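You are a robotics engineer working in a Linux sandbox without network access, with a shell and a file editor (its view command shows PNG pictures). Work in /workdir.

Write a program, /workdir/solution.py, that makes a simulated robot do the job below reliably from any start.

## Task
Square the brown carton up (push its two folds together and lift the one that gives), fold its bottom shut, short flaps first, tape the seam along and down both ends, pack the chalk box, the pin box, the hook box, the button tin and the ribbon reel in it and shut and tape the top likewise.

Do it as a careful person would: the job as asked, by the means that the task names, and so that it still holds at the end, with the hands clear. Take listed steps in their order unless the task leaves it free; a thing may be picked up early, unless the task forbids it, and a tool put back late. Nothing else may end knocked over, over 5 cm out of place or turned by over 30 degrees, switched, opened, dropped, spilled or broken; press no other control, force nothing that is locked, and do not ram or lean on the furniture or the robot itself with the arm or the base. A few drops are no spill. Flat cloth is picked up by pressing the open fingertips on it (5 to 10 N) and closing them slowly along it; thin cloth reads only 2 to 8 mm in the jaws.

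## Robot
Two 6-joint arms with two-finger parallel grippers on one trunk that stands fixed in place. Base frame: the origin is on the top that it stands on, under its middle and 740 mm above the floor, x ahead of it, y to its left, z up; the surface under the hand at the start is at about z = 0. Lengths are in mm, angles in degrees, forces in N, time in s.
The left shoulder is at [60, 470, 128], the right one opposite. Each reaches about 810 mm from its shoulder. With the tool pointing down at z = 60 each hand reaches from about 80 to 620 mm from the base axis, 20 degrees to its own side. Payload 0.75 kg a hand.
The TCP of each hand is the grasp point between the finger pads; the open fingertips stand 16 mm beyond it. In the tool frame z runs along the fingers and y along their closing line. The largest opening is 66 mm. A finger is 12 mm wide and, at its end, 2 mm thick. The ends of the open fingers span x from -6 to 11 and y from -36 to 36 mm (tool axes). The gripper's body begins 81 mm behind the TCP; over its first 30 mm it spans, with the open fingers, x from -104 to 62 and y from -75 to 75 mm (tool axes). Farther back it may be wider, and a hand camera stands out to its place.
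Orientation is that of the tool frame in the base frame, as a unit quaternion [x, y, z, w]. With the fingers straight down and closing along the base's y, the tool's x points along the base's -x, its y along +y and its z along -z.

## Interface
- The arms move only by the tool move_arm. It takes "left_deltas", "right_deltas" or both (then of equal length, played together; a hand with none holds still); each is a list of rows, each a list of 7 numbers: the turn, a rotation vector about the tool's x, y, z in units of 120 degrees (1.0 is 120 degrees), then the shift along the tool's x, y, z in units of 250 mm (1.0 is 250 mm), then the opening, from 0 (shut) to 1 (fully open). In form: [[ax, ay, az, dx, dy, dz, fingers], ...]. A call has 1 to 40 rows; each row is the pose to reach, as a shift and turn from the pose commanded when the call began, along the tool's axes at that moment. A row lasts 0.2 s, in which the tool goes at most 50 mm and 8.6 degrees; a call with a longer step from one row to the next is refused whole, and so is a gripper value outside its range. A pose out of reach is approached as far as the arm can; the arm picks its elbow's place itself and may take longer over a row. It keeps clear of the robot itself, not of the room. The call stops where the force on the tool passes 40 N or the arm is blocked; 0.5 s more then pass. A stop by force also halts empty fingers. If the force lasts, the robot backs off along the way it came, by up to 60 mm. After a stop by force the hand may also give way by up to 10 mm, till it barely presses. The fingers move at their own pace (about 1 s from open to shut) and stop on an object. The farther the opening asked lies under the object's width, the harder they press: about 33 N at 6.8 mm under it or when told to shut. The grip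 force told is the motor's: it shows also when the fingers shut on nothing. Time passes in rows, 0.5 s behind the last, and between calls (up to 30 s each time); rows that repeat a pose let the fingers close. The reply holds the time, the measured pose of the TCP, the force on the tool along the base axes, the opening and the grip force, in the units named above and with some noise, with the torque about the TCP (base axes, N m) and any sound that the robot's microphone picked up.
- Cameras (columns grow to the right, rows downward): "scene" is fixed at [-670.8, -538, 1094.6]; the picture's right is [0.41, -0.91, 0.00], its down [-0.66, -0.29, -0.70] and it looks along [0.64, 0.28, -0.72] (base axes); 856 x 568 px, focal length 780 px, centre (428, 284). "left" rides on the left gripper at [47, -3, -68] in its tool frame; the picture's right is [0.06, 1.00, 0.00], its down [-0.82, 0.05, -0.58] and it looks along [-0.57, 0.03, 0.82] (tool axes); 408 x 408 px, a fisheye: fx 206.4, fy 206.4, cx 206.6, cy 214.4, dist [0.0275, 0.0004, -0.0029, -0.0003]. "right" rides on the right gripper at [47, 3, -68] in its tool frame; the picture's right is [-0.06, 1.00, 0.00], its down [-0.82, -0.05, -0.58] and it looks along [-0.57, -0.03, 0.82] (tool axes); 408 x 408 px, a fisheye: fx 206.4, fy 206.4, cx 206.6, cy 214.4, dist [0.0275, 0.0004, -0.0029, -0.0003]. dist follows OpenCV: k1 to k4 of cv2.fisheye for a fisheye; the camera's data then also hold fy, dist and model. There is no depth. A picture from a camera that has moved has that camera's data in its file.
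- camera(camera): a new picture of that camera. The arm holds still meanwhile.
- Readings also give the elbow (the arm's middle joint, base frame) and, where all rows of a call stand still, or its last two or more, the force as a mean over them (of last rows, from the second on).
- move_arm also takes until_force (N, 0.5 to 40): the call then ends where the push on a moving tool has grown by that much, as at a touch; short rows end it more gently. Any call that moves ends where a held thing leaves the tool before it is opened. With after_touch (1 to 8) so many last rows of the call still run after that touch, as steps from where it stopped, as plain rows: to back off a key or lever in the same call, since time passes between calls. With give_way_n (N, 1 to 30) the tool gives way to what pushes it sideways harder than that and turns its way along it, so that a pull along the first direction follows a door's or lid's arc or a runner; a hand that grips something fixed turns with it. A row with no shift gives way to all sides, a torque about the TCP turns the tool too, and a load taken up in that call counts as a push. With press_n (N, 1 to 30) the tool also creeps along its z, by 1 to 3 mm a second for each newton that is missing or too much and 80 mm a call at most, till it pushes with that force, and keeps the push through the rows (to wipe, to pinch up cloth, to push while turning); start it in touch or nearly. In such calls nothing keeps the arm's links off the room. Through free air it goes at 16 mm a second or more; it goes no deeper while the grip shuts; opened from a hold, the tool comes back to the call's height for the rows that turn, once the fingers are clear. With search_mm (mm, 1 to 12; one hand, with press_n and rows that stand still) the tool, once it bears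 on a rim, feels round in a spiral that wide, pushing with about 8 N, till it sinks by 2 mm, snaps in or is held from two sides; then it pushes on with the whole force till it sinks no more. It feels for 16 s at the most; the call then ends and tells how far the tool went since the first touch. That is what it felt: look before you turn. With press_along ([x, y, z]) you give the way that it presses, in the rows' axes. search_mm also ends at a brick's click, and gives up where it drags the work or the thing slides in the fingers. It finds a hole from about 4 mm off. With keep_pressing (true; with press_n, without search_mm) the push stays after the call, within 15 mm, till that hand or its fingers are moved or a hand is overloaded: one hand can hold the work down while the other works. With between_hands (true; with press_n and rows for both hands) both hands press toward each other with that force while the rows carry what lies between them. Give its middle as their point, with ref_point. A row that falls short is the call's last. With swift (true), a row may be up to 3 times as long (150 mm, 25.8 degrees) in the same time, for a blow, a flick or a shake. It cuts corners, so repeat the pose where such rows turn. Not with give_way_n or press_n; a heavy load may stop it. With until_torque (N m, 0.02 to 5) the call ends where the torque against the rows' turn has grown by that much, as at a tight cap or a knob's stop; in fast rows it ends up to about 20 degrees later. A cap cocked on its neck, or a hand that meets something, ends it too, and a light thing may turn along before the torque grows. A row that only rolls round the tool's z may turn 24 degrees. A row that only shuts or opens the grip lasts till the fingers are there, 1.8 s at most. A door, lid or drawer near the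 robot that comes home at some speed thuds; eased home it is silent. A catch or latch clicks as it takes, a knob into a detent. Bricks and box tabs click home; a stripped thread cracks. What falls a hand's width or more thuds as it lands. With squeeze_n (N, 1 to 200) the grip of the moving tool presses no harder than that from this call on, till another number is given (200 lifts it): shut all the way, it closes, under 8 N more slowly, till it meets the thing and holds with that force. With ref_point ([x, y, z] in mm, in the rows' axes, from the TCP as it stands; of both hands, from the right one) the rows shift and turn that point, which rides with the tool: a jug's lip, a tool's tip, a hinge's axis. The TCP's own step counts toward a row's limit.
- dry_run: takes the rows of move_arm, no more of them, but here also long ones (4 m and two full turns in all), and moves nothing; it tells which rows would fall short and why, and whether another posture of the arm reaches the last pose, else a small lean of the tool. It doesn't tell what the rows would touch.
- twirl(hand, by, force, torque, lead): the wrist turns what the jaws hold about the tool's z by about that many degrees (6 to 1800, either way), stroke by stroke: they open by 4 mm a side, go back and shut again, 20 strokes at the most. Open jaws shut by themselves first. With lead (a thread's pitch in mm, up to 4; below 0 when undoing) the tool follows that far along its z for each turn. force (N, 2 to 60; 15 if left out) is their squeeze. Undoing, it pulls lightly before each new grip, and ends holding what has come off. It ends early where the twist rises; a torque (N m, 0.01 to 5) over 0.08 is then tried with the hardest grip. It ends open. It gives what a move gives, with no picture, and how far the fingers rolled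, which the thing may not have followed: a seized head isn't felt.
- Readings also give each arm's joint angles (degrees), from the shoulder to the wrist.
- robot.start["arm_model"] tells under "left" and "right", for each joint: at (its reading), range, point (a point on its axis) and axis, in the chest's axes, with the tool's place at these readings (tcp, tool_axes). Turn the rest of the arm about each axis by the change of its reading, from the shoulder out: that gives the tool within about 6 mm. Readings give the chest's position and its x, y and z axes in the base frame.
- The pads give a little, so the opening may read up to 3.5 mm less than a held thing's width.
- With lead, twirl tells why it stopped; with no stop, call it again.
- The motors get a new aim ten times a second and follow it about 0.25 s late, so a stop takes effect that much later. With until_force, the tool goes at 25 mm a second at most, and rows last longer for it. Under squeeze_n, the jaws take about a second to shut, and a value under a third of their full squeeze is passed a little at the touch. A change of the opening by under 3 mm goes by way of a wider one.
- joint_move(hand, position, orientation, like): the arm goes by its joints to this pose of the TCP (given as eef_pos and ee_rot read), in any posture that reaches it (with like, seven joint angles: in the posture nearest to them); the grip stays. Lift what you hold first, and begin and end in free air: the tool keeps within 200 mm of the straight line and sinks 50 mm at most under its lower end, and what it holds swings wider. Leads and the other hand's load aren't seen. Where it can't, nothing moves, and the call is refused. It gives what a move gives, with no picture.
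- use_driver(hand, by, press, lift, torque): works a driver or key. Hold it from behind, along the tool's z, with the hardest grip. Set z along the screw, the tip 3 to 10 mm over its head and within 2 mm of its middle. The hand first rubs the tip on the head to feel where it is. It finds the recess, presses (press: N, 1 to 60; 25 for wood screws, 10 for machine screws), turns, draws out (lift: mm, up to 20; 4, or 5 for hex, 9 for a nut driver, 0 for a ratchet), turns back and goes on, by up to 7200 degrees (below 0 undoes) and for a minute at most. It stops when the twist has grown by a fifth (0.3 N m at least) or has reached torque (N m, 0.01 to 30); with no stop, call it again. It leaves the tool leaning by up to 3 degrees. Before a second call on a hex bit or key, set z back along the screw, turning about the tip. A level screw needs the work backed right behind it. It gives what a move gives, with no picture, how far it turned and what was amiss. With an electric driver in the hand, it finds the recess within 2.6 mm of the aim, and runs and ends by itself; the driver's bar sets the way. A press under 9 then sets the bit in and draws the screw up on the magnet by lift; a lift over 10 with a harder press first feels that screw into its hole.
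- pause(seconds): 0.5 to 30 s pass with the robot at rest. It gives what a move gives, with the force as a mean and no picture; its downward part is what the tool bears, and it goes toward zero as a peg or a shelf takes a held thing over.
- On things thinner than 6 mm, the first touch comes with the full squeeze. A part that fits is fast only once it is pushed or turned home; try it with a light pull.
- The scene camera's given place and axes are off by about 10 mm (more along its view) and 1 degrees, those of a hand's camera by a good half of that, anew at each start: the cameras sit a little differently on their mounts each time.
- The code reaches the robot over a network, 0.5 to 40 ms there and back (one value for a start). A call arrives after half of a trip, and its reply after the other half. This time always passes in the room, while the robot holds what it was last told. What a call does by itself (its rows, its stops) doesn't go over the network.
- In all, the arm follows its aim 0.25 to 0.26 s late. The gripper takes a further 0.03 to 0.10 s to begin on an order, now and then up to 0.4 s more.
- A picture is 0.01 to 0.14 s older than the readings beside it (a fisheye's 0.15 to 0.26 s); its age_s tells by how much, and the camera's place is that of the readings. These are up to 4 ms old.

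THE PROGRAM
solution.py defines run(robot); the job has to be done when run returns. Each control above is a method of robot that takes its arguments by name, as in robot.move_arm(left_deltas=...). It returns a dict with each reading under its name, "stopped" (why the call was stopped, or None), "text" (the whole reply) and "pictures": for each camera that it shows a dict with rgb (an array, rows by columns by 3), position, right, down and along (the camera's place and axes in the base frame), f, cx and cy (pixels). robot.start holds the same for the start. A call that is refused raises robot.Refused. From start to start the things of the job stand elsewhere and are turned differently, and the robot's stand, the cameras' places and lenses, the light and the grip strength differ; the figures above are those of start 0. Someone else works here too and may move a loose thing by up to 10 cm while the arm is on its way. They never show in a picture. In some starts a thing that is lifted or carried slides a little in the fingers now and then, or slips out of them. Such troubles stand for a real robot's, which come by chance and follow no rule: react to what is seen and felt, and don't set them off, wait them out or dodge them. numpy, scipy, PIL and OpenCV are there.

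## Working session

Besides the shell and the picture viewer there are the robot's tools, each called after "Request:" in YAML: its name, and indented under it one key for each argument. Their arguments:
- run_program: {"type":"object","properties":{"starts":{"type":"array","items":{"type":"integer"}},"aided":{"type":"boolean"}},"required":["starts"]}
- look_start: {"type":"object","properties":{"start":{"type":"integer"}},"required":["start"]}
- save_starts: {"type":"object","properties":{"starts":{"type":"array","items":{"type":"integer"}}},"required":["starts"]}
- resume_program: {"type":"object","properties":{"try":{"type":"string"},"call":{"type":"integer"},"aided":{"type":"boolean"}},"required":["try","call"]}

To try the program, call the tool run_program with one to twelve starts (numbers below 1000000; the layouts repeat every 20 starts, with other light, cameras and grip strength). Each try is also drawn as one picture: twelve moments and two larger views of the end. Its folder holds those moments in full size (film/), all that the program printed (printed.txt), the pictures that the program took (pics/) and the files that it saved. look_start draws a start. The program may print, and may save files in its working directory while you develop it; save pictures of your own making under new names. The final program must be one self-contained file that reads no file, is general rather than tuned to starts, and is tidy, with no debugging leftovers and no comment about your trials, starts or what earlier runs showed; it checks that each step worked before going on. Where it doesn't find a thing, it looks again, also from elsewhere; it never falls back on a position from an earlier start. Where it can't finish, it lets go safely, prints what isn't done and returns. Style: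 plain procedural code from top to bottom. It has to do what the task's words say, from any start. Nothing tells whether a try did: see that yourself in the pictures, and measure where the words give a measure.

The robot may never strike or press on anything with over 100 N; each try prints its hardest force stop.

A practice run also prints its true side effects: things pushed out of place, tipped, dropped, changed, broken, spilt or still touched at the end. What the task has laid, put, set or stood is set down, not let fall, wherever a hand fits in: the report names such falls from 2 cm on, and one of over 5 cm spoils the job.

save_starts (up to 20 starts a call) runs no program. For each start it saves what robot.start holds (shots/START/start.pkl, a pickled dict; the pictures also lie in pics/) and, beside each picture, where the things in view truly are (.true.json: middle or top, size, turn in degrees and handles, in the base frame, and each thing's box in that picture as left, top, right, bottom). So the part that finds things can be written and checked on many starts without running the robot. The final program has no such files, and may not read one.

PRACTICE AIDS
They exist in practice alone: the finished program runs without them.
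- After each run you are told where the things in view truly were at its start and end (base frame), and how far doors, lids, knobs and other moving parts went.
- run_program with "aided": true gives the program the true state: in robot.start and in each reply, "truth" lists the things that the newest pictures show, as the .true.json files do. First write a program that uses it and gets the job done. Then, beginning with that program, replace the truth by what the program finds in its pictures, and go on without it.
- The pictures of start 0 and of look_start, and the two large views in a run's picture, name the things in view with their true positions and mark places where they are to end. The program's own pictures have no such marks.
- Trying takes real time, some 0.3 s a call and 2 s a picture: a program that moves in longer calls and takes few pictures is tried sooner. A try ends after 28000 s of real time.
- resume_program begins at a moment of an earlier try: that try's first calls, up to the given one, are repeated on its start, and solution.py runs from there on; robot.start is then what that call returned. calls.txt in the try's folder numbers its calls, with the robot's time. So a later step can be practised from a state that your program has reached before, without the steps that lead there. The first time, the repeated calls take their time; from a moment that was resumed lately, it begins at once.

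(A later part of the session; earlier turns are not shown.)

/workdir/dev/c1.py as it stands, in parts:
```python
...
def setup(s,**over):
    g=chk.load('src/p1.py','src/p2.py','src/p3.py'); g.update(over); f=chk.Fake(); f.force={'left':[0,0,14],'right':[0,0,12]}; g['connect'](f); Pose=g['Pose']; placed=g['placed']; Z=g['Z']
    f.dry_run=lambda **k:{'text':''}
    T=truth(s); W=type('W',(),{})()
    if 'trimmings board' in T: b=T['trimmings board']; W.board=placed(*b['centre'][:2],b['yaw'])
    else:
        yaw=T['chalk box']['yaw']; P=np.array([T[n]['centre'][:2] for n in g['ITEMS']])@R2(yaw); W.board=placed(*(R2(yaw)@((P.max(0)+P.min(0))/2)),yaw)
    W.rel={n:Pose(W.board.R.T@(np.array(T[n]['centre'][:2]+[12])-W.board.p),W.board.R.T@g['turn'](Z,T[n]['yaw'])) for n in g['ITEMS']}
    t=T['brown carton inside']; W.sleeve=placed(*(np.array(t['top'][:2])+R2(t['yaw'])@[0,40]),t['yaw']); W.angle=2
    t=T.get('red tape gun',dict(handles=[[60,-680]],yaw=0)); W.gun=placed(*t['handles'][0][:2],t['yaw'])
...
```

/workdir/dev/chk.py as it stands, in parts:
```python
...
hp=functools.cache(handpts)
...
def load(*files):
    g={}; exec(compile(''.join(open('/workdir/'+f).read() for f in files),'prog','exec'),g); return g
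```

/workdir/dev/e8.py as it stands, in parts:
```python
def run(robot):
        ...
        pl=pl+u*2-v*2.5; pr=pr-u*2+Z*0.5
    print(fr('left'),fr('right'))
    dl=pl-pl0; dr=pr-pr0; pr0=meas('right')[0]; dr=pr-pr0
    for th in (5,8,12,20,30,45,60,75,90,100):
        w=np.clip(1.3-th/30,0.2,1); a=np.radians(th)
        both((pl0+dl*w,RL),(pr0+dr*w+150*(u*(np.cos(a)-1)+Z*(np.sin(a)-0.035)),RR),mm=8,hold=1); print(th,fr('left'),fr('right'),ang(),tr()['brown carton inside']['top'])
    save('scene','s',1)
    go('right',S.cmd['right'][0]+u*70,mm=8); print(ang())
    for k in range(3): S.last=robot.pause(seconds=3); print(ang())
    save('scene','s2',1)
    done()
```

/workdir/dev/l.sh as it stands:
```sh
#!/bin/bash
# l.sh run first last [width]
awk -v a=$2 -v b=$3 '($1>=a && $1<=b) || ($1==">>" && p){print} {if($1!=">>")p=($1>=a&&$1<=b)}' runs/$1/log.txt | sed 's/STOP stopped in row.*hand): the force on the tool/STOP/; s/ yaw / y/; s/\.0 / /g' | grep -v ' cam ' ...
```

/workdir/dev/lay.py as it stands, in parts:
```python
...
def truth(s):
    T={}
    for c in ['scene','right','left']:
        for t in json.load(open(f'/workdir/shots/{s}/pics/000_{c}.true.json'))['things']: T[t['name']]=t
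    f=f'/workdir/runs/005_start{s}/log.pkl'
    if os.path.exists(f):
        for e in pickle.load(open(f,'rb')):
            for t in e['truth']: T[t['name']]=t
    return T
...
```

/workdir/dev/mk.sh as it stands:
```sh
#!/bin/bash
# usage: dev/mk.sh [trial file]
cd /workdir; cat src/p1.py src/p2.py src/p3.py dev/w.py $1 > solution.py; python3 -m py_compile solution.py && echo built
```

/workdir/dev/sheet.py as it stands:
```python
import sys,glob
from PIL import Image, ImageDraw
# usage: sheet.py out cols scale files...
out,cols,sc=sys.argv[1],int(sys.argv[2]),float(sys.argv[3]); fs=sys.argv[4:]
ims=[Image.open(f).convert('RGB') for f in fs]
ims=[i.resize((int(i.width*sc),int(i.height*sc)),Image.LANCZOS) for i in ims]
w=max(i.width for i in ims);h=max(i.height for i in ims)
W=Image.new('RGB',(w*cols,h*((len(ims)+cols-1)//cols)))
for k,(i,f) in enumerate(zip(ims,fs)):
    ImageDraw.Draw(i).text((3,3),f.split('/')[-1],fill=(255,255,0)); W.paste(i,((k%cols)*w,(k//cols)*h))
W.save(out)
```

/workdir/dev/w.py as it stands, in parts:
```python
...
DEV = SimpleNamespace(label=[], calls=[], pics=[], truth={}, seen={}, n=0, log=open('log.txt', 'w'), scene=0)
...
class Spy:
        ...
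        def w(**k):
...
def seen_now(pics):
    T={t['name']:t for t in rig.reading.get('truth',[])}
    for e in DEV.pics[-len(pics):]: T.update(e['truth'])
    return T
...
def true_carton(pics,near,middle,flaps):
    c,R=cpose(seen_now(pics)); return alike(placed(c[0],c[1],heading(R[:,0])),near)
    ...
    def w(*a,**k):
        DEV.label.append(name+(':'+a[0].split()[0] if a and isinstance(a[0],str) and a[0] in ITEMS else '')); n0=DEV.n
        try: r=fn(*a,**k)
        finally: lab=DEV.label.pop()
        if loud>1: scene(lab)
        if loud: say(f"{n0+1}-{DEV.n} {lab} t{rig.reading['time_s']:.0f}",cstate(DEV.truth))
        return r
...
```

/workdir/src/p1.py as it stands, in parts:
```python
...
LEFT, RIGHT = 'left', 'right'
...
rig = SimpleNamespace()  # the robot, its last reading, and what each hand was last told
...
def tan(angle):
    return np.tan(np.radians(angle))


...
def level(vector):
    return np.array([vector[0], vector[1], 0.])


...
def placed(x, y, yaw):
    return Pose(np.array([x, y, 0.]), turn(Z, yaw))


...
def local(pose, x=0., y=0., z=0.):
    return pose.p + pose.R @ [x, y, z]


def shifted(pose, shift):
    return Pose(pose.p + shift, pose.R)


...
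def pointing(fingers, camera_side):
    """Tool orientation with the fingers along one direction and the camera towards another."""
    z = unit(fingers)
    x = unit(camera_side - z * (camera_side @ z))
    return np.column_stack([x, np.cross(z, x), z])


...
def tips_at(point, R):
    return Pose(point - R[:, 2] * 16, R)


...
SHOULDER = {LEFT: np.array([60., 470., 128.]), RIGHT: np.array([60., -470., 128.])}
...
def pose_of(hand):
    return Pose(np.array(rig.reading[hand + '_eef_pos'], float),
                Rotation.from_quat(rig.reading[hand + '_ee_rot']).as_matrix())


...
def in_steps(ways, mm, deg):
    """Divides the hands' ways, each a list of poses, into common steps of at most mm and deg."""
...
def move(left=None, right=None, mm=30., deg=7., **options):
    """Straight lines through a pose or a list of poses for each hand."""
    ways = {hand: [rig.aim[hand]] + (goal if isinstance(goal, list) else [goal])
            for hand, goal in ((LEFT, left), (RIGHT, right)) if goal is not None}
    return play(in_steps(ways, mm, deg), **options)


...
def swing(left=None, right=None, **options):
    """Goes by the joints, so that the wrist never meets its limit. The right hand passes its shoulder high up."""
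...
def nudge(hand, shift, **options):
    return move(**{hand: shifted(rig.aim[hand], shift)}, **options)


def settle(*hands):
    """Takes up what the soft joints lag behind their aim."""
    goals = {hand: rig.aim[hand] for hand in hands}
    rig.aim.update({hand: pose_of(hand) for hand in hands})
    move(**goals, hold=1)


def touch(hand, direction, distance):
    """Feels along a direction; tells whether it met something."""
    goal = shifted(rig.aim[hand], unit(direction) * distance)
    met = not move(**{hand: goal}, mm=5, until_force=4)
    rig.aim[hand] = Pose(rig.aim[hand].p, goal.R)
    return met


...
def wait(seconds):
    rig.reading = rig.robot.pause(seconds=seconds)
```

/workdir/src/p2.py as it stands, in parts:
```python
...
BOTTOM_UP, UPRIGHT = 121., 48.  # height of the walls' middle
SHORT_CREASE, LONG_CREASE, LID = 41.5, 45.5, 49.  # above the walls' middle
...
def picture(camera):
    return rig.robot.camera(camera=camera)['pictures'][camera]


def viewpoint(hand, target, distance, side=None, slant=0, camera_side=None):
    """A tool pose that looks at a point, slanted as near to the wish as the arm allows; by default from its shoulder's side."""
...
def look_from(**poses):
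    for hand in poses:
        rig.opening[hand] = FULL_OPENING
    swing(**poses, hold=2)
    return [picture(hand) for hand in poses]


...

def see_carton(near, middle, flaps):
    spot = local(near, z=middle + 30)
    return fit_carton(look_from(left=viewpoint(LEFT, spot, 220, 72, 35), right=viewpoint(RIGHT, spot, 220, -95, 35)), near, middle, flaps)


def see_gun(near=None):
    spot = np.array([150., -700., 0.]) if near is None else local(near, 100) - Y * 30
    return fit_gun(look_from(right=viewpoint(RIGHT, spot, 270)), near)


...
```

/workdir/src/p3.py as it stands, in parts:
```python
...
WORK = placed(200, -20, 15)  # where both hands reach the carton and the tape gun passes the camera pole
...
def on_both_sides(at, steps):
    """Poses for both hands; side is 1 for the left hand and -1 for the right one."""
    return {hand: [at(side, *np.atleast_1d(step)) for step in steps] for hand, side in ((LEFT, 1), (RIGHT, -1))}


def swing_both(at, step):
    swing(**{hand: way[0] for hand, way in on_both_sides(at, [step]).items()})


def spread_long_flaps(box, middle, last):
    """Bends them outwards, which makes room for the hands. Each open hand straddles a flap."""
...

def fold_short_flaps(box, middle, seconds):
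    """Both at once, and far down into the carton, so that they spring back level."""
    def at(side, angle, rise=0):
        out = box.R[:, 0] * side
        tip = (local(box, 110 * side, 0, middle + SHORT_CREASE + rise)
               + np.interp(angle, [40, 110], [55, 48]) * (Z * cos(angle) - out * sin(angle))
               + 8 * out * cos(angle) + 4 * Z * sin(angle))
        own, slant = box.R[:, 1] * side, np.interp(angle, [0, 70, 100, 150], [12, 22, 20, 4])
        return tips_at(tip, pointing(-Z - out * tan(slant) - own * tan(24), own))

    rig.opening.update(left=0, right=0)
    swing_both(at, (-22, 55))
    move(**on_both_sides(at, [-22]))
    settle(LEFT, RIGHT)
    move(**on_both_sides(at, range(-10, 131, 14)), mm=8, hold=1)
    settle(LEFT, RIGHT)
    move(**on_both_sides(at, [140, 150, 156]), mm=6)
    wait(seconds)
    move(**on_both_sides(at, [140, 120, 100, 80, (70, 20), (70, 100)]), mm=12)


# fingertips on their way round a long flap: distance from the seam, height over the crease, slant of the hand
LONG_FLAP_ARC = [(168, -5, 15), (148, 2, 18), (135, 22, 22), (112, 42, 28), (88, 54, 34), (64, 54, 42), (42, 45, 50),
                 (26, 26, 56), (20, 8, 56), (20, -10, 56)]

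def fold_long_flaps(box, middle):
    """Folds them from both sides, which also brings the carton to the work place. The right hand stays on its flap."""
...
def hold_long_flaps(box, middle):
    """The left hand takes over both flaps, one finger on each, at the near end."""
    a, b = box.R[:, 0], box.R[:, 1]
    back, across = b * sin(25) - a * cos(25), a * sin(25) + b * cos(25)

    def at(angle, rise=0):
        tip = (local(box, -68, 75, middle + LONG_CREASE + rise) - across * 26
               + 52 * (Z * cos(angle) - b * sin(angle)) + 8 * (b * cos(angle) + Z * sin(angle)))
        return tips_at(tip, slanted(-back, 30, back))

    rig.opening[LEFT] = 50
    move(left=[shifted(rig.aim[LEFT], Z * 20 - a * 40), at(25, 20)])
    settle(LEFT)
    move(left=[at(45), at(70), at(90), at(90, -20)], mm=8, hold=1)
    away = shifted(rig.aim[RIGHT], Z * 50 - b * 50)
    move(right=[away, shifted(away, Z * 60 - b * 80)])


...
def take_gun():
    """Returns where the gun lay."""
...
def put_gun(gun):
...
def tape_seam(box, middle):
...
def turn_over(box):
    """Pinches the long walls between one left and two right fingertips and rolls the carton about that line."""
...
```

```bash
cd /workdir; python3 - <<'E'
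s=open('src/p1.py').read()
s=s.replace('''def touch(hand''','''def follow(left=None, right=None, mm=12., deg=7., most=22.):
    """Like move, but step by step, aiming beyond each pose by as much as a load holds the soft arm back."""
    ways = {hand: [rig.aim[hand]] + way for hand, way in ((LEFT, left), (RIGHT, right)) if way}
    lead = {hand: np.zeros(3) for hand in ways}
    for poses in zip(*in_steps(ways, mm, deg).values()):
        move(**{hand: shifted(pose, lead[hand]) for hand, pose in zip(ways, poses)}, mm=10)
        for hand, pose in zip(ways, poses):
            lead[hand] += 0.6 * (pose.p - pose_of(hand).p)
            lead[hand] *= most / max(most, np.linalg.norm(lead[hand]))


def touch(hand''')
open('src/p1.py','w').write(s)
s=open('src/p3.py').read()
old=s[s.index("def fold_short_flaps"):s.index("# fingertips on their way round a long flap")]
new='''# fingertips on their way round a short flap: inwards from the crease, height over it, slant of the hand. At first the
# finger's back overhangs the flap's edge like a wedge, which presses the carton on the table.
SHORT_FLAP_ARC = [(-45, 54, -20), (-22, 50, -20), (0, 40, -20), (16, 30, -12), (32, 17, 2), (42, 2, 16), (43, -14, 16),
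                  (34, -30, 10), (18, -42, 4)]


def fold_short_flaps(box, middle, seconds):
    """Both at once, and far down into the carton, so that they spring back level."""
    def at(side, inwards, height, slant):
        out, own = box.R[:, 0] * side, box.R[:, 1] * side
        return tips_at(local(box, (110 - inwards) * side, 0, middle + SHORT_CREASE + height),
                       pointing(-Z - out * tan(slant) - own * tan(15), own))

    rig.opening.update(left=0, right=0)
    swing_both(at, (-40, 115, -20))
    move(**on_both_sides(at, SHORT_FLAP_ARC[:1]))
    settle(LEFT, RIGHT)
    follow(**on_both_sides(at, SHORT_FLAP_ARC[1:]))
    wait(seconds)
    move(**on_both_sides(at, [(34, -25, 10), (44, 0, 14), (44, 40, 14), (30, 115, 0)]), mm=12)


'''
s=s.replace(old,new)
open('src/p3.py','w').write(s)
E
cat > dev/t.py <<'E'
DEV.scene=1
def trial():
    rig.aim.update({h:pose_of(h) for h in SHOULDER})
    box=true_carton([picture('scene')],WORK,0,0); middle=BOTTOM_UP
    fold_short_flaps(box, middle, 12)
    box = see_carton(box, middle, dict(long=-25, short=90))
    fold_long_flaps(box, middle)
    hold_long_flaps(WORK, middle)
E
python3 dev/c1.py 0 | grep short; dev/mk.sh dev/t.py
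```

```text
fold_short_flaps hh 14 l#117[287, 7, 208]
fold_short_flaps^ hh 14 l#321[287, 7, 135]
built
```

```bash
cd /workdir; cat dev/col.py | head -20; cat > /tmp/a.py <<'E'
import sys; sys.path.insert(0,'/workdir/dev')
import chk,numpy as np
from scipy.spatial import cKDTree
g=chk.load('src/p1.py'); globals().update(g)
H=chk.hp(0); box=placed(200,-20,15)
for lean in (15,20,24):
  out_=[]
  for st in [(-45, 54, -20), (-22, 50, -20), (0, 40, -20),(0,40,-15), (16, 30, -12),(16,30,-5), (32, 17, 2),(32,17,8), (42, 2, 16), (43, -14, 16),(34, -30, 10), (18, -42, 4)]:
    P=[]
    for side in(1,-1):
        out, own = box.R[:, 0] * side, box.R[:, 1] * side
        p,R=tips_at(local(box,(110-st[0])*side,0,162+st[1]),pointing(-Z-out*tan(st[2])-own*tan(lean),own)); P.append(p+H@R.T)
    out_.append(round(cKDTree(P[0]).query(P[1])[0].min()))
  print(lean,out_)
E
python3 /tmp/a.py
```

```text
import numpy as np,sys
sys.path.insert(0,'/workdir/dev')
from lib0 import *
from scipy.spatial import cKDTree
def box(x,y,z,s=8):
    g=[np.linspace(a,b,max(2,int((b-a)/s)+1)) for a,b in (x,y,z)]
    P=np.stack(np.meshgrid(*g,indexing='ij'),-1); m=np.ones(P.shape[:3],bool); m[1:-1,1:-1,1:-1]=False
    return P[m]
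def handpts(op=0,fingers=True):
    B=[box((-18,18),(-75,75),(-111,-81)),box((-28,28),(-30,30),(-200,-111)),box((-104,-18),(-21,21),(-130,-81)),box((32,62),(-15,15),(-83,-53))]
    if fingers:
        for z in np.arange(-81,17,8):
            t=2+min(16-z,60)*0.44; w=6+min(16-z,60)*0.27
            for s in (1,-1): B.append(np.array([[x,s*(op/2+y),z] for x in (-w,0,w) for y in (0,t)]))
    return np.vstack(B)
def tube(a,b,r,s=12):
    d=unit(b-a); e=unit(np.cross(d,[0.3,0.5,0.8])); f=np.cross(d,e); L=np.linalg.norm(b-a)
    return np.array([a+d*t+r*(e*np.cos(k)+f*np.sin(k)) for t in np.arange(0,L,s) for k in np.arange(0,6.28,0.6)])
def armpts(h,p,R,op=0,fingers=True):
    q=ik(h,p,R); H=p+handpts(op,fingers)@R.T
15 [86, 45, 17, 27, 14, 26, 20, 38, 48, 46, 41, 50]
20 [96, 60, 31, 39, 31, 39, 35, 47, 55, 53, 49, 58]
24 [106, 71, 44, 50, 44, 51, 48, 57, 62, 61, 59, 66]
```

```bash
cd /workdir; sed -i 's/own \* tan(15), own/own * tan(19), own/' src/p3.py; dev/mk.sh dev/t.py
```

```text
built
```

Request:
resume_program:
  try: "050_start7"
  call: 122
  aided: true

```text
start 7: the program ran to its end; ended at 267 s after 41 calls; force stops 0; side effects: pk goods was pushed out of place; carton back bottom is still touched; carton front bottom is still touched; picture: runs/052_start7/film.png
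truly, at the start (base frame, mm): brown carton middle [68.0, -226.0, 2.0], turned -111.0 degrees; chalk box middle [256.0, 164.0, 26.0], turned -105.0 degrees; brown carton inside top [31.0, -212.0, 79.0], turned -111.0 degrees; pin box middle [125.0, 6.0, 23.0], turned -98.0 degrees; hook box middle [144.0, 104.0, 25.0], turned -102.0 degrees; button tin middle [220.0, -18.0, 26.0], turned -101.0 degrees; ribbon reel middle [240.0, 72.0, 26.0], turned -111.0 degrees; carton leaflet middle [402.0, -312.0, 133.0], turned -85.0 degrees; trimmings board middle [191.0, 83.0, 6.0], turned -101.0 degrees; brown carton left top flap middle [156.0, -221.0, 8.0], turned to 0.0 degrees (shut 90.0, open 0.0); brown carton left wall middle [81.0, -193.0, 8.0], turned to 2.0 degrees (shut 90.0, open 0.0); brown carton front top flap middle [147.0, -255.0, 2.0], turned to 0.0 degrees (shut 90.0, open 0.0); green t-shirt middle [583.0, 54.0, 29.0]; brown carton left bottom flap middle [6.0, -165.0, 8.0], turned to 0.0 degrees (shut 90.0, open 0.0); brown carton back top flap middle [94.0, -395.0, 11.0], turned to 0.0 degrees (shut 90.0, open 0.0); brown carton front bottom flap middle [-10.0, -196.0, 2.0], turned to 0.0 degrees (shut 90.0, open 0.0)
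truly, at the end (base frame, mm): brown carton middle [196.0, 43.0, 121.0], turned -166.0 degrees; chalk box middle [218.0, 385.0, 26.0], turned -99.0 degrees; brown carton inside top [215.0, -32.0, 161.0], turned -166.0 degrees; pin box middle [104.0, 215.0, 23.0], turned -92.0 degrees; hook box middle [112.0, 315.0, 25.0], turned -96.0 degrees; button tin middle [200.0, 200.0, 26.0], turned -95.0 degrees; ribbon reel middle [211.0, 291.0, 26.0], turned -105.0 degrees; brown carton right bottom flap middle [142.0, -51.0, 160.0], turned to 93.9 degrees (shut 90.0, open 0.0); brown carton right wall middle [105.0, -59.0, 121.0], turned to 88.8 degrees (shut 90.0, open 0.0); brown carton front bottom flap middle [205.0, 6.0, 166.0], turned to 90.6 degrees (shut 90.0, open 0.0); brown carton back bottom flap middle [221.0, -70.0, 172.0], turned to 82.1 degrees (shut 90.0, open 0.0); brown carton right top flap middle [105.0, -59.0, 41.0], turned to -0.1 degrees (shut 90.0, open 0.0); brown carton back wall middle [231.0, -107.0, 121.0], turned to 91.2 degrees (shut 90.0, open 0.0); brown carton left bottom flap middle [285.0, -14.0, 159.0], turned to 96.6 degrees (shut 90.0, open 0.0); brown carton front top flap middle [195.0, 46.0, 38.0], turned to -5.1 degrees (shut 90.0, open 0.0); brown carton back top flap middle [229.0, -102.0, 37.0], turned to 7.9 degrees (shut 90.0, open 0.0)
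truly, parts that move: brown carton left top flap turns from 90 (shut) to 0 (open) degrees: 0 at the start, -0.4 to 0 on the way, -0.4 at the end; brown carton left wall turns from 90 (shut) to 0 (open) degrees: 2 at the start, 2 to 93.5 on the way, 88.7 at the end; brown carton front top flap turns from 90 (shut) to 0 (open) degrees: 0 at the start, -5.3 to 0.9 on the way, -5.1 at the end; brown carton left bottom flap turns from 90 (shut) to 0 (open) degrees: 0 at the start, -0.7 to 147.4 on the way, 96.6 at the end; brown carton back top flap turns from 90 (shut) to 0 (open) degrees: 0 at the start, 0 to 8 on the way, 7.9 at the end; brown carton front bottom flap turns from 90 (shut) to 0 (open) degrees: 0 at the start, -32.2 to 90.6 on the way, 90.6 at the end; brown carton back bottom flap turns from 90 (shut) to 0 (open) degrees: -37.5 at the start, -37.5 to 90.9 on the way, 82.1 at the end; brown carton right bottom flap turns from 90 (shut) to 0 (open) degrees: 0 at the start, 0 to 153.3 on the way, 93.9 at the end
2-26 fold_short_flaps t231 c 233,-32,122 yaw 13 v 0,0,-100 bB=-37 fB=-32 lB=94 lW=87 rB=95
30-36 fold_long_flaps t257 c 212,-29,121 yaw 14 v 0,0,-100 bB=91 bT=6 fB=89 fT=-3 lB=96 lW=89 rB=101
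37-41 hold_long_flaps t267 in 215,-32,161 yaw -166.0 bB=82 bT=8 fB=91 fT=-5 lB=97 rB=94
```

```bash
cd /workdir; dev/l.sh 052_start7 1 65 220
```

```text
2 fold_short_flaps t196 l 371,9,296 e -5,2,4 F -3,5,-2 w0 | r 94,-66,292 e -1,-2,1 F -1,-2,-2 w0 | c 236,-28,122 y13 v 0,0,-100 bB=-38 fB=-32 lW=86  
3 fold_short_flaps t198 l 379,5,224 e -2,-3,-7 F 4,-5,2 w0 | r 89,-63,230 e -1,2,-1 F 0,2,1 w0 | c 236,-28,122 y13 v 0,0,-100 bB=-38 fB=-32 lW=86  
4 fold_short_flaps t198 l 380,8,231 e -1,0,0 F 3,-5,2 w0 | r 88,-64,227 e -2,1,-3 F 0,4,1 w0 | c 236,-28,122 y13 v 0,0,-100 bB=-38 fB=-32 lW=86  
5 fold_short_flaps t200 l 372,7,229 e 3,1,0 F 4,-4,3 w0 | r 98,-65,230 e -3,-3,1 F -2,-2,-2 w0 | c 237,-28,122 y13 v 0,0,-100 bB=-38 fB=-32 lW=86  
6 fold_short_flaps t200 l 365,7,229 e 8,5,2 F 4,-5,2 w0 | r 109,-61,231 e -5,-2,5 F -3,-4,1 w0 | c 240,-26,122 y13 v 0,0,-100 bB=-38 fB=-32 lB=6 lW=89 rB=7  
7 fold_short_flaps t201 l 357,6,228 e 12,8,5 F 6,-4,4 w0 | r 118,-57,229 e -5,-1,9 F -3,-3,7 w0 | c 240,-26,121 y14 v 0,0,-100 bB=-38 fB=-32 lB=13 lW=89 rB=14  
8 fold_short_flaps t202 l 348,3,225 e 13,9,9 F 4,-2,5 w0 | r 124,-56,223 e -7,0,9 F -2,-2,5 w0 | c 240,-26,121 y14 v 0,0,-100 bB=-38 fB=-32 lB=20 lW=90 rB=22  
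9 fold_short_flaps t203 l 335,-2,219 e 9,7,9 F 2,-2,5 w0 | r 133,-56,217 e -7,-1,8 F -2,-2,4 w0 | c 240,-28,121 y13 v 0,0,-100 bB=-38 fB=-32 lB=32 lW=90 rB=30  
10 fold_short_flaps t204 l 330,-4,214 e 10,6,10 F 2,0,1 w0 | r 144,-52,208 e -4,1,3 F 0,3,4 w0 | c 240,-28,121 y14 v 0,0,-100 bB=-38 fB=-32 lB=36 lW=90 rB=38  
11 fold_short_flaps t205 l 325,-4,210 e 12,7,12 F 5,-3,6 w0 | r 144,-51,206 e -9,3,4 F -2,0,6 w0 | c 240,-27,121 y14 v 0,0,-100 bB=-38 fB=-32 lB=41 lW=91 rB=38  
12 fold_short_flaps t205 l 325,-4,208 e 17,8,15 F 4,1,4 w0 | r 143,-50,206 e -16,3,8 F -5,0,7 w0 | c 240,-26,121 y14 v 0,0,-100 bB=-38 fB=-32 lB=44 lW=91 rB=39  
13 fold_short_flaps t206 l 319,-4,205 e 19,9,20 F 4,3,4 w0 | r 150,-49,199 e -19,5,7 F -5,2,6 w0 | c 242,-26,121 y14 v 0,0,-100 bB=-38 fB=-32 lB=54 lW=93 rB=62  
14 fold_short_flaps t207 l 316,-5,199 e 19,9,19 F 4,0,4 w0 | r 157,-49,194 e -19,6,7 F -5,1,7 w0 | c 246,-25,121 y15 v 0,0,-100 bB=-38 fB=-32 lB=66 lW=94 rB=77  
15 fold_short_flaps t208 l 306,-8,189 e 12,7,14 F 1,4,1 w0 | r 167,-50,191 e -13,5,8 F -5,0,9 w0 | c 250,-24,121 y15 v 0,0,-100 bB=-37 fB=-32 lB=80 lW=92 rB=86  
16 fold_short_flaps t209 l 302,-9,184 e 8,6,14 F 0,2,1 w0 | r 172,-50,182 e -7,4,5 F -2,4,5 w0 | c 251,-26,121 y15 v 0,0,-100 bB=-37 fB=-32 lB=85 lW=92 rB=99  
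17 fold_short_flaps t209 l 302,-9,178 e 7,5,13 F -1,4,2 w0 | r 174,-50,178 e -3,2,5 F -2,3,5 w0 | c 251,-26,121 y15 v 0,0,-100 bB=-37 fB=-32 lB=89 lW=92 rB=104  
18 fold_short_flaps t210 l 302,-11,177 e 5,3,20 F 0,3,6 w0 | r 174,-51,174 e 2,1,8 F 0,0,7 w0 | c 251,-26,121 y15 v 0,0,-100 bB=-37 fB=-32 lB=90 lW=92 rB=109  
19 fold_short_flaps t211 l 302,-10,164 e 5,3,18 F 1,0,5 w0 | r 172,-50,167 e 4,1,11 F 2,0,5 w0 | c 251,-25,121 y15 v 0,0,-100 bB=-37 fB=-32 lB=102 lW=92 rB=117  
20 fold_short_flaps t212 l 305,-11,153 e 2,0,16 F 1,-1,4 w0 | r 166,-50,156 e 4,0,10 F 2,-2,3 w0 | c 251,-27,121 y15 v 0,0,-100 bB=-37 fB=-32 lB=112 lW=93 rB=136  
21 fold_short_flaps t213 l 306,-11,143 e -2,-3,12 F 0,-2,2 w0 | r 165,-49,152 e 8,2,14 F 4,1,10 w0 | c 251,-26,121 y15 v 0,0,-100 bB=-37 fB=-32 lB=121 lW=93 rB=141  
22 fold_short_flaps t214 l 312,-9,138 e -5,-5,10 F 1,-4,4 w0 | r 159,-49,147 e 13,4,18 F 6,1,13 w0 | c 245,-27,127 y15 v 5,1,-100 bB=-37 fB=-32 lB=137 lW=92 rB=146  
23 fold_short_flaps t215 l 317,-8,131 e -11,-7,7 F -2,-4,4 w0 | r 154,-50,143 e 19,6,23 F 9,3,18 w0 | c 240,-27,125 y14 v 3,1,-100 bB=-37 fB=-32 lB=147 lW=87 rB=151  
24 fold_short_flaps t227 l 317,-7,132 e -12,-7,8 F -2,-3,4 w0 | r 154,-51,141 e 18,5,21 F 7,2,15 w0 | c 239,-27,125 y14 v 4,1,-100 bB=-37 lB=147 lW=87 rB=153  
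25 fold_short_flaps t231 l 311,0,303 e -1,6,11 F -3,5,-3 w0 | r 155,-53,295 e -3,-2,2 F -1,-3,-1 w0 | c 233,-32,122 y13 v 0,0,-100 bB=-37 fB=-32 lB=94 lW=87 rB=95  
>> 2-26 fold_short_flaps t231 c 233,-32,122 y13 v 0,0,-100 bB=-37 fB=-32 lB=94 lW=87 rB=95
27 see_carton t234 l 274,96,335 e 0,4,3 F 3,-4,3 w66 | r 226,-156,330 e 1,-2,-2 F 2,2,1 w66 | c 232,-32,122 y12 v 0,0,-100 bB=-37 fB=-32 lB=94 lW=87 rB=95  
30 fold_long_flaps t236 l 205,140,298 e 0,2,6 F 1,-3,1 w56 | r 277,-200,292 e -2,-3,0 F -2,-1,-1 w56 | c 232,-32,122 y13 v 0,0,-100 bB=-37 fB=-32 lB=94 lW=87 rB=95  
31 fold_long_flaps t237 l 205,139,188 e 0,0,11 F 0,0,2 w56 | r 278,-199,180 e -1,-1,3 F 0,-1,1 w56 | c 232,-31,122 y12 v 0,0,-100 bB=-37 fB=-32 lB=94 lW=87 rB=95  
32 fold_long_flaps t238 l 204,138,176 e -1,0,-1 F 1,-1,2 w56 | r 278,-199,174 e -1,-1,-3 F -1,-1,0 w56 | c 232,-31,122 y12 v 0,0,-100 bB=-37 fB=-32 lB=94 lW=87 rB=95  
33 fold_long_flaps t246 l 206,9,182 e 4,-1,12 F 0,1,13 w56 | r 220,-44,189 e 2,6,24 F 1,-1,21 w56 | c 213,-31,121 y14 v 0,0,-100 bB=90 bT=8 fB=90 fT=-5 lB=92 lW=89 rB=94  
34 fold_long_flaps t254 l 206,9,181 e 4,-1,11 F -1,1,12 w56 | r 220,-43,189 e 1,7,23 F -1,1,18 w56 | c 213,-32,121 y14 v 0,0,-100 bB=91 bT=8 fB=91 fT=-5 lB=96 lW=89 rB=101  
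35 fold_long_flaps t257 l 221,66,245 e 0,1,-15 F 0,-1,-2 w56 | c 212,-29,121 y14 v 0,0,-100 bB=91 bT=6 fB=89 fT=-3 lB=96 lW=89 rB=101  
>> 30-36 fold_long_flaps t257 c 212,-29,121 y14 v 0,0,-100 bB=91 bT=6 fB=89 fT=-3 lB=96 lW=89 rB=101
37 hold_long_flaps t260 l 106,0,245 e 0,4,-6 F 1,4,-2 w50 | c 212,-29,121 y14 v 0,0,-100 bB=91 bT=6 fB=89 fT=-3 lB=96 lW=89 rB=101  
38 hold_long_flaps t261 l 106,-4,250 e -1,0,0 F 0,5,-3 w50 | c 213,-29,121 y14 v 0,0,-100 bB=91 bT=6 fB=89 fT=-3 lB=96 lW=89 rB=101  
39 hold_long_flaps t265 l 115,-44,187 e -1,-5,19 F -3,0,17 w50 | c 212,-31,121 y14 v 0,0,-100 bB=91 bT=7 fB=91 lB=96 lW=89 rB=101  
40 hold_long_flaps t267 r 252,-170,266 e 0,5,-10 F 0,1,-2 w56 | in 215,-32,161 y-166 bB=82 bT=8 fB=91 fT=-5 lB=97 rB=94  
>> 37-41 hold_long_flaps t267 in 215,-32,161 y-166 bB=82 bT=8 fB=91 fT=-5 lB=97 rB=94
```

```bash
cd /workdir; python3 - <<'E'
s=open('src/p3.py').read()
s=s.replace("(34, -30, 10), (18, -42, 4)]","(34, -30, 10), (22, -40, 4)]")
s=s.replace("(26, 26, 56), (20, 8, 56), (20, -10, 56)]","(26, 26, 56), (20, 10, 56), (20, -2, 56)]")
s=s.replace('''    hold_long_flaps(WORK, middle)
    gun = take_gun()
    tape_seam(WORK, middle)
''','''    hold_long_flaps(WORK, middle)
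    box = see_carton(WORK, middle, dict(long=90, short=90), [RIGHT])
    gun = take_gun()
    tape_seam(box, middle)
''')
open('src/p3.py','w').write(s)
s=open('src/p2.py').read()
old=s[s.index("def see_carton"):s.index("def see_gun")]
new='''def see_carton(near, middle, flaps, hands=(LEFT, RIGHT)):
    spot = local(near, z=middle + 30)
    views = {hand: viewpoint(hand, spot, 220, 72 if hand == LEFT else -95, 35) for hand in hands}
    return fit_carton(look_from(**views), near, middle, flaps)


'''
s=s.replace(old,new)
open('src/p2.py','w').write(s)
E
cat > dev/t.py <<'E'
DEV.scene=1
def trial():
    rig.aim.update({h:pose_of(h) for h in SHOULDER}); rig.opening[LEFT]=50
    rig.aim[LEFT]=shifted(rig.aim[LEFT],-Z*15)
    middle=BOTTOM_UP
    picture('scene')
    box = see_carton(WORK, middle, dict(long=90, short=90), [RIGHT])
    gun = take_gun()
    tape_seam(box, middle)
    put_gun(gun)
    box=see_carton(WORK, middle, dict(long=90, short=90))
    turn_over(box)
    box = see_carton(WORK, UPRIGHT, dict(long=0, short=0))
    spread_long_flaps(box, UPRIGHT, 110)
    box = see_carton(box, UPRIGHT, dict(long=-45, short=0))
E
dev/mk.sh dev/t.py; tail -2 runs/052_start7/calls.txt
```

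```text
built
162 266.6 s move_arm
163 266.6 s camera
```

Request:
resume_program:
  try: "052_start7"
  call: 163
  aided: true

```text
start 7: the program ran to its end; ended at 275 s after 5 calls; force stops 0; side effects: pk goods was pushed out of place; carton front bottom is still touched; picture: runs/053_start7/film.png
truly, at the start (base frame, mm): brown carton middle [68.0, -226.0, 2.0], turned -111.0 degrees; chalk box middle [256.0, 164.0, 26.0], turned -105.0 degrees; brown carton inside top [31.0, -212.0, 79.0], turned -111.0 degrees; pin box middle [125.0, 6.0, 23.0], turned -98.0 degrees; hook box middle [144.0, 104.0, 25.0], turned -102.0 degrees; button tin middle [220.0, -18.0, 26.0], turned -101.0 degrees; ribbon reel middle [240.0, 72.0, 26.0], turned -111.0 degrees; carton leaflet middle [402.0, -312.0, 133.0], turned -85.0 degrees; trimmings board middle [191.0, 83.0, 6.0], turned -101.0 degrees; brown carton left top flap middle [156.0, -221.0, 8.0], turned to 0.0 degrees (shut 90.0, open 0.0); brown carton left wall middle [81.0, -193.0, 8.0], turned to 2.0 degrees (shut 90.0, open 0.0); brown carton front top flap middle [147.0, -255.0, 2.0], turned to 0.0 degrees (shut 90.0, open 0.0); green t-shirt middle [583.0, 54.0, 29.0]; brown carton left bottom flap middle [6.0, -165.0, 8.0], turned to 0.0 degrees (shut 90.0, open 0.0); brown carton back top flap middle [94.0, -395.0, 11.0], turned to 0.0 degrees (shut 90.0, open 0.0); brown carton front bottom flap middle [-10.0, -196.0, 2.0], turned to 0.0 degrees (shut 90.0, open 0.0)
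truly, at the end (base frame, mm): brown carton middle [203.0, 37.0, 121.0], turned -168.0 degrees; chalk box middle [218.0, 385.0, 26.0], turned -99.0 degrees; brown carton inside top [219.0, -38.0, 161.0], turned -168.0 degrees; pin box middle [104.0, 215.0, 23.0], turned -92.0 degrees; hook box middle [112.0, 315.0, 25.0], turned -96.0 degrees; button tin middle [200.0, 200.0, 26.0], turned -95.0 degrees; ribbon reel middle [211.0, 291.0, 26.0], turned -105.0 degrees; brown carton right bottom flap middle [146.0, -54.0, 160.0], turned to 94.5 degrees (shut 90.0, open 0.0); brown carton right wall middle [109.0, -62.0, 121.0], turned to 89.4 degrees (shut 90.0, open 0.0); brown carton front bottom flap middle [211.0, 0.0, 166.0], turned to 90.6 degrees (shut 90.0, open 0.0); brown carton back bottom flap middle [227.0, -83.0, 189.0], turned to 53.7 degrees (shut 90.0, open 0.0); brown carton right top flap middle [109.0, -61.0, 41.0], turned to -0.1 degrees (shut 90.0, open 0.0); brown carton back wall middle [234.0, -113.0, 121.0], turned to 90.6 degrees (shut 90.0, open 0.0); brown carton left bottom flap middle [290.0, -22.0, 159.0], turned to 95.9 degrees (shut 90.0, open 0.0); brown carton front top flap middle [202.0, 41.0, 38.0], turned to -5.2 degrees (shut 90.0, open 0.0); brown carton back top flap middle [233.0, -108.0, 38.0], turned to 7.5 degrees (shut 90.0, open 0.0)
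truly, parts that move: brown carton left top flap turns from 90 (shut) to 0 (open) degrees: 0 at the start, -0.4 to 0 on the way, -0.4 at the end; brown carton left wall turns from 90 (shut) to 0 (open) degrees: 2 at the start, 2 to 92.7 on the way, 88.6 at the end; brown carton front top flap turns from 90 (shut) to 0 (open) degrees: 0 at the start, -6.1 to 0.6 on the way, -5.2 at the end; brown carton left bottom flap turns from 90 (shut) to 0 (open) degrees: 0 at the start, -0.7 to 144 on the way, 95.9 at the end; brown carton back top flap turns from 90 (shut) to 0 (open) degrees: 0 at the start, 0 to 8.7 on the way, 7.5 at the end; brown carton front bottom flap turns from 90 (shut) to 0 (open) degrees: 0 at the start, -31.6 to 90.6 on the way, 90.6 at the end; brown carton back bottom flap turns from 90 (shut) to 0 (open) degrees: -37.5 at the start, -37.5 to 91.1 on the way, 53.7 at the end; brown carton right bottom flap turns from 90 (shut) to 0 (open) degrees: 0 at the start, 0 to 150.3 on the way, 94.5 at the end
Traceback (most recent call last):
  File "solution.py", line 1048, in run
    if 'trial' in globals(): connect(Spy(robot)); trial()
                                                  ~~~~~^^
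  File "solution.py", line 1060, in trial
    gun = take_gun()
  File "solution.py", line 1035, in w
    try: r=fn(*a,**k)
           ~~^^^^^^^^
  File "solution.py", line 702, in take_gun
    gun = see_gun()
  File "solution.py", line 1035, in w
    try: r=fn(*a,**k)
           ~~^^^^^^^^
  File "solution.py", line 332, in see_gun
    return fit_gun(look_from(right=viewpoint(RIGHT, spot, 270)), near)
  File "solution.py", line 1021, in true_gun
    t=seen_now(pics)['red tape gun']; return placed(*t['handles'][0][:2],t['yaw'])
      ~~~~~~~~~~~~~~^^^^^^^^^^^^^^^^
KeyError: 'red tape gun'
```

```bash
cd /workdir; dev/l.sh 053_start7 1 95 220
```

```text
2 see_carton t269 r 188,-148,330 e -1,-2,-1 F 0,0,-2 w66 | in 219,-38,161 y-168 bB=54 bT=8 fB=91 fT=-5 lB=96 rB=94  
4 see_gun t275 r 151,-703,264 e 1,-3,-6 F 0,-2,1 w66 | in 219,-38,161 y-168 bB=54 bT=8 fB=91 fT=-5 lB=96 rB=94  
>> Traceback (most recent call last):
```

```bash
cd /workdir; ls runs/053_start7/pics; python3 dev/sheet.py /tmp/s.png 3 1 $(ls runs/053_start7/pics/*right.png) runs/052_start7/pics/*left.png; python3 -c "
import sys; sys.path.insert(0,'dev')
from lay import truth
print(truth(7).get('red tape gun'))"
```

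```text
197_scene.json
197_scene.png
198_scene.json
198_scene.png
200_right.json
200_right.png
202_right.json
202_right.png
{'name': 'red tape gun', 'centre': [93.0, -637.0, 29.0], 'size': [307.0, 125.0, 58.0], 'yaw': 3.0, 'tilt': 0, 'foot_top_z': [0.0, 58.0], 'handles': [[1.0, -659.0, 29.0]]}
```

View /tmp/s.png

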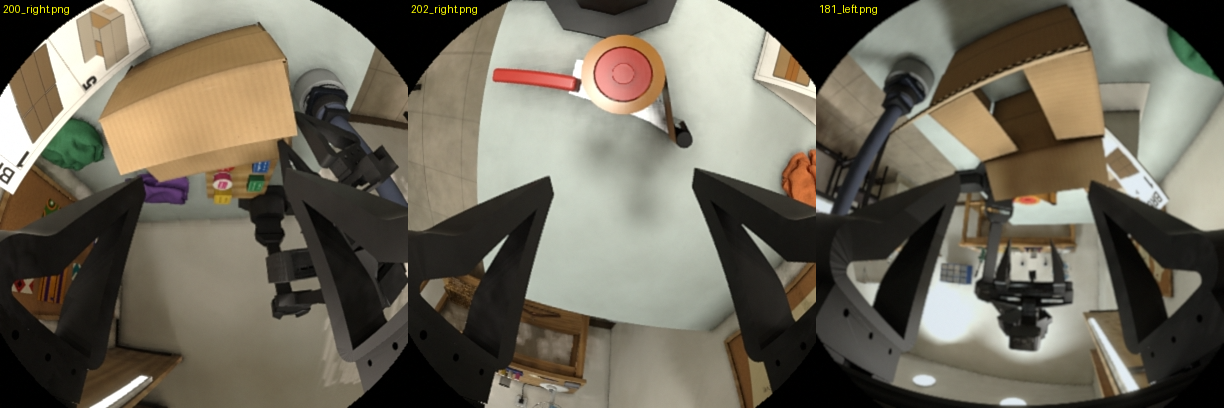

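```bash
cd /workdir; python3 - <<'E'
s=open('src/p3.py').read()
s=s.replace('''    hold_long_flaps(WORK, middle)
    box = see_carton(WORK, middle, dict(long=90, short=90), [RIGHT])
''','''    box = see_carton(WORK, middle, dict(long=(50, 90), short=90), [LEFT])
    hold_long_flaps(box, middle)
    box = see_carton(box, middle, dict(long=90, short=90), [RIGHT])
''')
s=s.replace('''    move(left=[shifted(rig.aim[LEFT], Z * 20 - a * 40), at(25, 20)])
''','''    swing(left=at(10, 45))
    move(left=at(25, 20))
''')
open('src/p3.py','w').write(s)
s=open('src/p2.py').read()
s=s.replace("np.array([150., -700., 0.]) if near is None else local(near, 100) - Y * 30","np.array([140., -665., 0.]) if near is None else local(near, 100)")
open('src/p2.py','w').write(s)
s=open('dev/w.py').read()
s=s.replace("""    t=seen_now(pics)['red tape gun']; return""","""    for k in range(3):
        if 'red tape gun' in seen_now(pics): break
        nudge(RIGHT,Y*40); pics=[picture(RIGHT)]
    t=seen_now(pics)['red tape gun']; return""")
open('dev/w.py','w').write(s)
E
cat > dev/t.py <<'E'
DEV.scene=1
def trial():
    rig.aim.update({h:pose_of(h) for h in SHOULDER}); rig.opening.update(left=56,right=56)
    rig.aim[RIGHT]=shifted(rig.aim[RIGHT],-Z*12)
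    middle=BOTTOM_UP
    picture('scene')
    box = see_carton(WORK, middle, dict(long=(50, 90), short=90), [LEFT])
    hold_long_flaps(box, middle)
    box = see_carton(box, middle, dict(long=90, short=90), [RIGHT])
    gun = take_gun()
    tape_seam(box, middle)
    put_gun(gun)
    box=see_carton(WORK, middle, dict(long=90, short=90))
    turn_over(box)
    box = see_carton(WORK, UPRIGHT, dict(long=0, short=0))
    spread_long_flaps(box, UPRIGHT, 110)
    box = see_carton(box, UPRIGHT, dict(long=-45, short=0))
E
dev/mk.sh dev/t.py
```

```text
built
```

Request:
resume_program:
  try: "052_start7"
  call: 158
  aided: true

```text
start 7: the program ran to its end; ended at 282 s after 19 calls; force stops 0; side effects: pk goods was pushed out of place; carton back bottom is still touched; carton front bottom is still touched; picture: runs/054_start7/film.png
truly, at the start (base frame, mm): brown carton middle [68.0, -226.0, 2.0], turned -111.0 degrees; chalk box middle [256.0, 164.0, 26.0], turned -105.0 degrees; brown carton inside top [31.0, -212.0, 79.0], turned -111.0 degrees; pin box middle [125.0, 6.0, 23.0], turned -98.0 degrees; hook box middle [144.0, 104.0, 25.0], turned -102.0 degrees; button tin middle [220.0, -18.0, 26.0], turned -101.0 degrees; ribbon reel middle [240.0, 72.0, 26.0], turned -111.0 degrees; carton leaflet middle [402.0, -312.0, 133.0], turned -85.0 degrees; trimmings board middle [191.0, 83.0, 6.0], turned -101.0 degrees; brown carton left top flap middle [156.0, -221.0, 8.0], turned to 0.0 degrees (shut 90.0, open 0.0); brown carton left wall middle [81.0, -193.0, 8.0], turned to 2.0 degrees (shut 90.0, open 0.0); brown carton front top flap middle [147.0, -255.0, 2.0], turned to 0.0 degrees (shut 90.0, open 0.0); green t-shirt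 middle [583.0, 54.0, 29.0]; brown carton left bottom flap middle [6.0, -165.0, 8.0], turned to 0.0 degrees (shut 90.0, open 0.0); brown carton back top flap middle [94.0, -395.0, 11.0], turned to 0.0 degrees (shut 90.0, open 0.0); brown carton front bottom flap middle [-10.0, -196.0, 2.0], turned to 0.0 degrees (shut 90.0, open 0.0)
truly, at the end (base frame, mm): brown carton middle [203.0, 36.0, 121.0], turned -167.0 degrees; chalk box middle [218.0, 385.0, 26.0], turned -99.0 degrees; brown carton inside top [221.0, -39.0, 160.0], turned -167.0 degrees; pin box middle [104.0, 215.0, 23.0], turned -92.0 degrees; hook box middle [112.0, 315.0, 25.0], turned -96.0 degrees; button tin middle [200.0, 200.0, 26.0], turned -95.0 degrees; ribbon reel middle [211.0, 291.0, 26.0], turned -105.0 degrees; brown carton right bottom flap middle [148.0, -57.0, 159.0], turned to 95.6 degrees (shut 90.0, open 0.0); brown carton right wall middle [111.0, -65.0, 121.0], turned to 89.0 degrees (shut 90.0, open 0.0); brown carton front bottom flap middle [212.0, -2.0, 166.0], turned to 90.8 degrees (shut 90.0, open 0.0); brown carton back bottom flap middle [227.0, -77.0, 168.0], turned to 86.9 degrees (shut 90.0, open 0.0); brown carton right top flap middle [110.0, -64.0, 41.0], turned to -0.1 degrees (shut 90.0, open 0.0); brown carton left bottom flap middle [292.0, -22.0, 157.0], turned to 98.8 degrees (shut 90.0, open 0.0); brown carton front top flap middle [202.0, 39.0, 38.0], turned to -4.2 degrees (shut 90.0, open 0.0); brown carton back top flap middle [234.0, -107.0, 37.0], turned to 11.0 degrees (shut 90.0, open 0.0); brown carton left wall middle [328.0, -14.0, 121.0], turned to 89.0 degrees (shut 90.0, open 0.0)
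truly, parts that move: brown carton left top flap turns from 90 (shut) to 0 (open) degrees: 0 at the start, -0.4 to 0 on the way, -0.4 at the end; brown carton left wall turns from 90 (shut) to 0 (open) degrees: 2 at the start, 2 to 92.7 on the way, 89 at the end; brown carton front top flap turns from 90 (shut) to 0 (open) degrees: 0 at the start, -6.1 to 0.6 on the way, -4.2 at the end; brown carton left bottom flap turns from 90 (shut) to 0 (open) degrees: 0 at the start, -0.7 to 144 on the way, 98.8 at the end; brown carton back top flap turns from 90 (shut) to 0 (open) degrees: 0 at the start, 0 to 11.2 on the way, 11 at the end; brown carton front bottom flap turns from 90 (shut) to 0 (open) degrees: 0 at the start, -31.6 to 90.8 on the way, 90.8 at the end; brown carton back bottom flap turns from 90 (shut) to 0 (open) degrees: -37.5 at the start, -37.5 to 91.8 on the way, 86.9 at the end; brown carton right bottom flap turns from 90 (shut) to 0 (open) degrees: 0 at the start, 0 to 150.3 on the way, 95.6 at the end
4-9 hold_long_flaps t271 in 221,-39,160 yaw -167.0 bB=87 bT=11 fB=91 fT=-4 lB=99 rB=96
Traceback (most recent call last):
  File "solution.py", line 1053, in run
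    if 'trial' in globals(): connect(Spy(robot)); trial()
                                                  ~~~~~^^
  File "solution.py", line 1067, in trial
    gun = take_gun()
  File "solution.py", line 1040, in w
    try: r=fn(*a,**k)
           ~~^^^^^^^^
  File "solution.py", line 703, in take_gun
    gun = see_gun()
  File "solution.py", line 1040, in w
    try: r=fn(*a,**k)
           ~~^^^^^^^^
  File "solution.py", line 332, in see_gun
    return fit_gun(look_from(right=viewpoint(RIGHT, spot, 270)), near)
  File "solution.py", line 1026, in true_gun
    t=seen_now(pics)['red tape gun']; return placed(*t['handles'][0][:2],t['yaw'])
      ~~~~~~~~~~~~~~^^^^^^^^^^^^^^^^
KeyError: 'red tape gun'
```

```bash
cd /workdir; dev/l.sh 054_start7 1 95 200
```

```text
2 see_carton t260 l 239,104,340 e 0,4,8 F -2,2,-2 w66 | c 217,-27,121 y14 v 0,0,-100 bB=91 bT=4 fB=46 lB=98 lW=89 rB=106  
4 hold_long_flaps t264 l 117,7,288 e -3,2,10 F 1,4,-2 w50 | c 216,-26,121 y14 v 0,0,-100 bB=91 bT=4 fB=46 lB=98 lW=89 rB=106  
5 hold_long_flaps t265 l 122,-6,267 e -1,2,16 F 0,0,1 w50 | c 216,-26,121 y14 v 0,0,-100 bB=91 bT=4 fB=46 lB=98 lW=89 rB=106  
6 hold_long_flaps t266 l 124,-8,249 e 1,0,-2 F 0,-1,1 w50 | c 216,-26,121 y14 v 0,0,-100 bB=91 bT=4 fB=46 lB=98 lW=89 rB=106  
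7 hold_long_flaps t269 l 131,-43,195 e -1,2,26 F -4,13,27 w52 | c 218,-33,121 y14 v 0,0,-100 bB=92 bT=8 fB=80 lB=107 lW=89 rB=123  
8 hold_long_flaps t271 r 249,-166,272 e 0,4,-15 F 0,0,-2 w56 | in 221,-39,160 y-167 bB=87 bT=11 fB=91 fT=-4 lB=99 rB=96  
>> 4-9 hold_long_flaps t271 in 221,-39,160 y-167 bB=87 bT=11 fB=91 fT=-4 lB=99 rB=96
10 see_carton t273 r 207,-147,314 e 2,5,-17 F 1,0,-2 w66 | in 221,-39,160 y-167 bB=87 bT=11 fB=91 fT=-4 lB=99 rB=96  
12 see_gun t279 r 154,-666,285 e 14,-1,15 F 1,-1,1 w66 | in 221,-39,160 y-167 bB=87 bT=11 fB=91 fT=-4 lB=99 rB=96  
14 see_gun t280 r 152,-628,284 e 13,-4,15 F 0,-2,2 w66 | c 220,-39,121 y13 v 0,1,-100 bB=87 bT=11 fB=91 fT=-4 lB=99 lW=89 rB=96  
16 see_gun t281 r 151,-588,284 e 11,-2,14 F 0,-2,2 w66 | c 220,-39,121 y13 v 0,1,-100 bB=87 bT=11 fB=91 fT=-4 lB=99 lW=89 rB=96  
18 see_gun t282 r 150,-547,282 e 10,-2,12 F 1,-1,1 w66 | c 220,-39,121 y13 v 0,1,-100 bB=87 bT=11 fB=91 fT=-4 lB=99 lW=89 rB=96  
>> Traceback (most recent call last):
```

```bash
cd /workdir; cat > dev/hh.py <<'E'
import sys,pickle; sys.path.insert(0,'/workdir/dev')
import chk,numpy as np
from scipy.spatial import cKDTree
from scipy.spatial.transform import Rotation as Rot
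C=pickle.load(open(f'runs/{sys.argv[1]}/calls.pkl','rb'))
for c in C:
    r=c['read']; P={}; H={}
    for h in('left','right'):
        H[h]=chk.hp(round(r[h+'_width'])); P[h]=r[h+'_eef_pos']+H[h]@Rot.from_quat(r[h+'_ee_rot']).as_matrix().T
    d,i=cKDTree(P['left']).query(P['right']); k=d.argmin()
    if d[k]<22: print(c['n'],c['label'],round(d[k]),'L',H['left'][i[k]].round(),'R',H['right'][k].round(),r['left_contact_force'],r['right_contact_force'])
E
python3 dev/hh.py 054_start7; python3 dev/hh.py 052_start7; cat dev/cam.py; python3 - <<'E'
import pickle
D=pickle.load(open('/workdir/runs/005_start7/log.pkl','rb')); print(type(D),len(D)); e=D[0]; print(type(e), e.keys() if hasattr(e,'keys') else [type(x) for x in e])
E
```

```text
import numpy as np, cv2
def axes(p): return np.array([p['right'],p['down'],p['along']],float)
def project(p,P):
    q=(np.asarray(P,float)-p['position'])@axes(p).T
    if 'dist' not in p or p.get('dist') is None:
        return np.stack([p['cx']+p['f']*q[...,0]/q[...,2],p['cy']+p['f']*q[...,1]/q[...,2]],-1)
    r=np.hypot(q[...,0],q[...,1])+1e-9; t=np.arctan2(r,q[...,2]); k=p['dist']
    d=t*(1+k[0]*t**2+k[1]*t**4+k[2]*t**6+k[3]*t**8)
    return np.stack([p['cx']+p['f']*d*q[...,0]/r,p['cy']+p['fy']*d*q[...,1]/r],-1)
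def topview(p,z,o,X,Y,xr,yr,s=2):
    a=np.arange(xr[0],xr[1],1/s); b=np.arange(yr[1],yr[0],-1/s)
    P=np.array([o[0],o[1],z])+a[None,:,None]*X+b[:,None,None]*Y
    uv=project(p,P).astype(np.float32)
    return cv2.remap(p['rgb'][:,:,::-1].copy(),uv[...,0],uv[...,1],cv2.INTER_CUBIC)
<class 'list'> 4
<class 'dict'> dict_keys(['cam', 'pic', 'truth', 'read'])
```

```bash
cd /workdir; python3 - <<'E'
s=open('src/p3.py').read()
s=s.replace("""(42, 45, 50),
                 (26, 26, 56), (20, 10, 56), (20, -2, 56)]""","""(44, 42, 50),
                 (34, 24, 56), (32, 10, 56), (32, -2, 56)]""")
open('src/p3.py','w').write(s)
import pickle,glob,cv2,numpy as np
rows=[]
for s in (1,4,8,9,10,12):
    D=pickle.load(open(f'runs/005_start{s}/log.pkl','rb'))
    rows.append(np.hstack([cv2.resize(e['pic']['rgb'][:280,:,::-1],(306,210)) for e in D if e['cam']!='scene'])); print([e['cam'] for e in D])
cv2.imwrite('/tmp/s.png',np.vstack(rows))
E
```

```text
['left', 'right', 'right', 'scene']
['left', 'right', 'right', 'scene']
['left', 'right', 'right', 'scene']
['left', 'right', 'right', 'scene']
['left', 'right', 'right', 'scene']
['left', 'right', 'right', 'scene']
```

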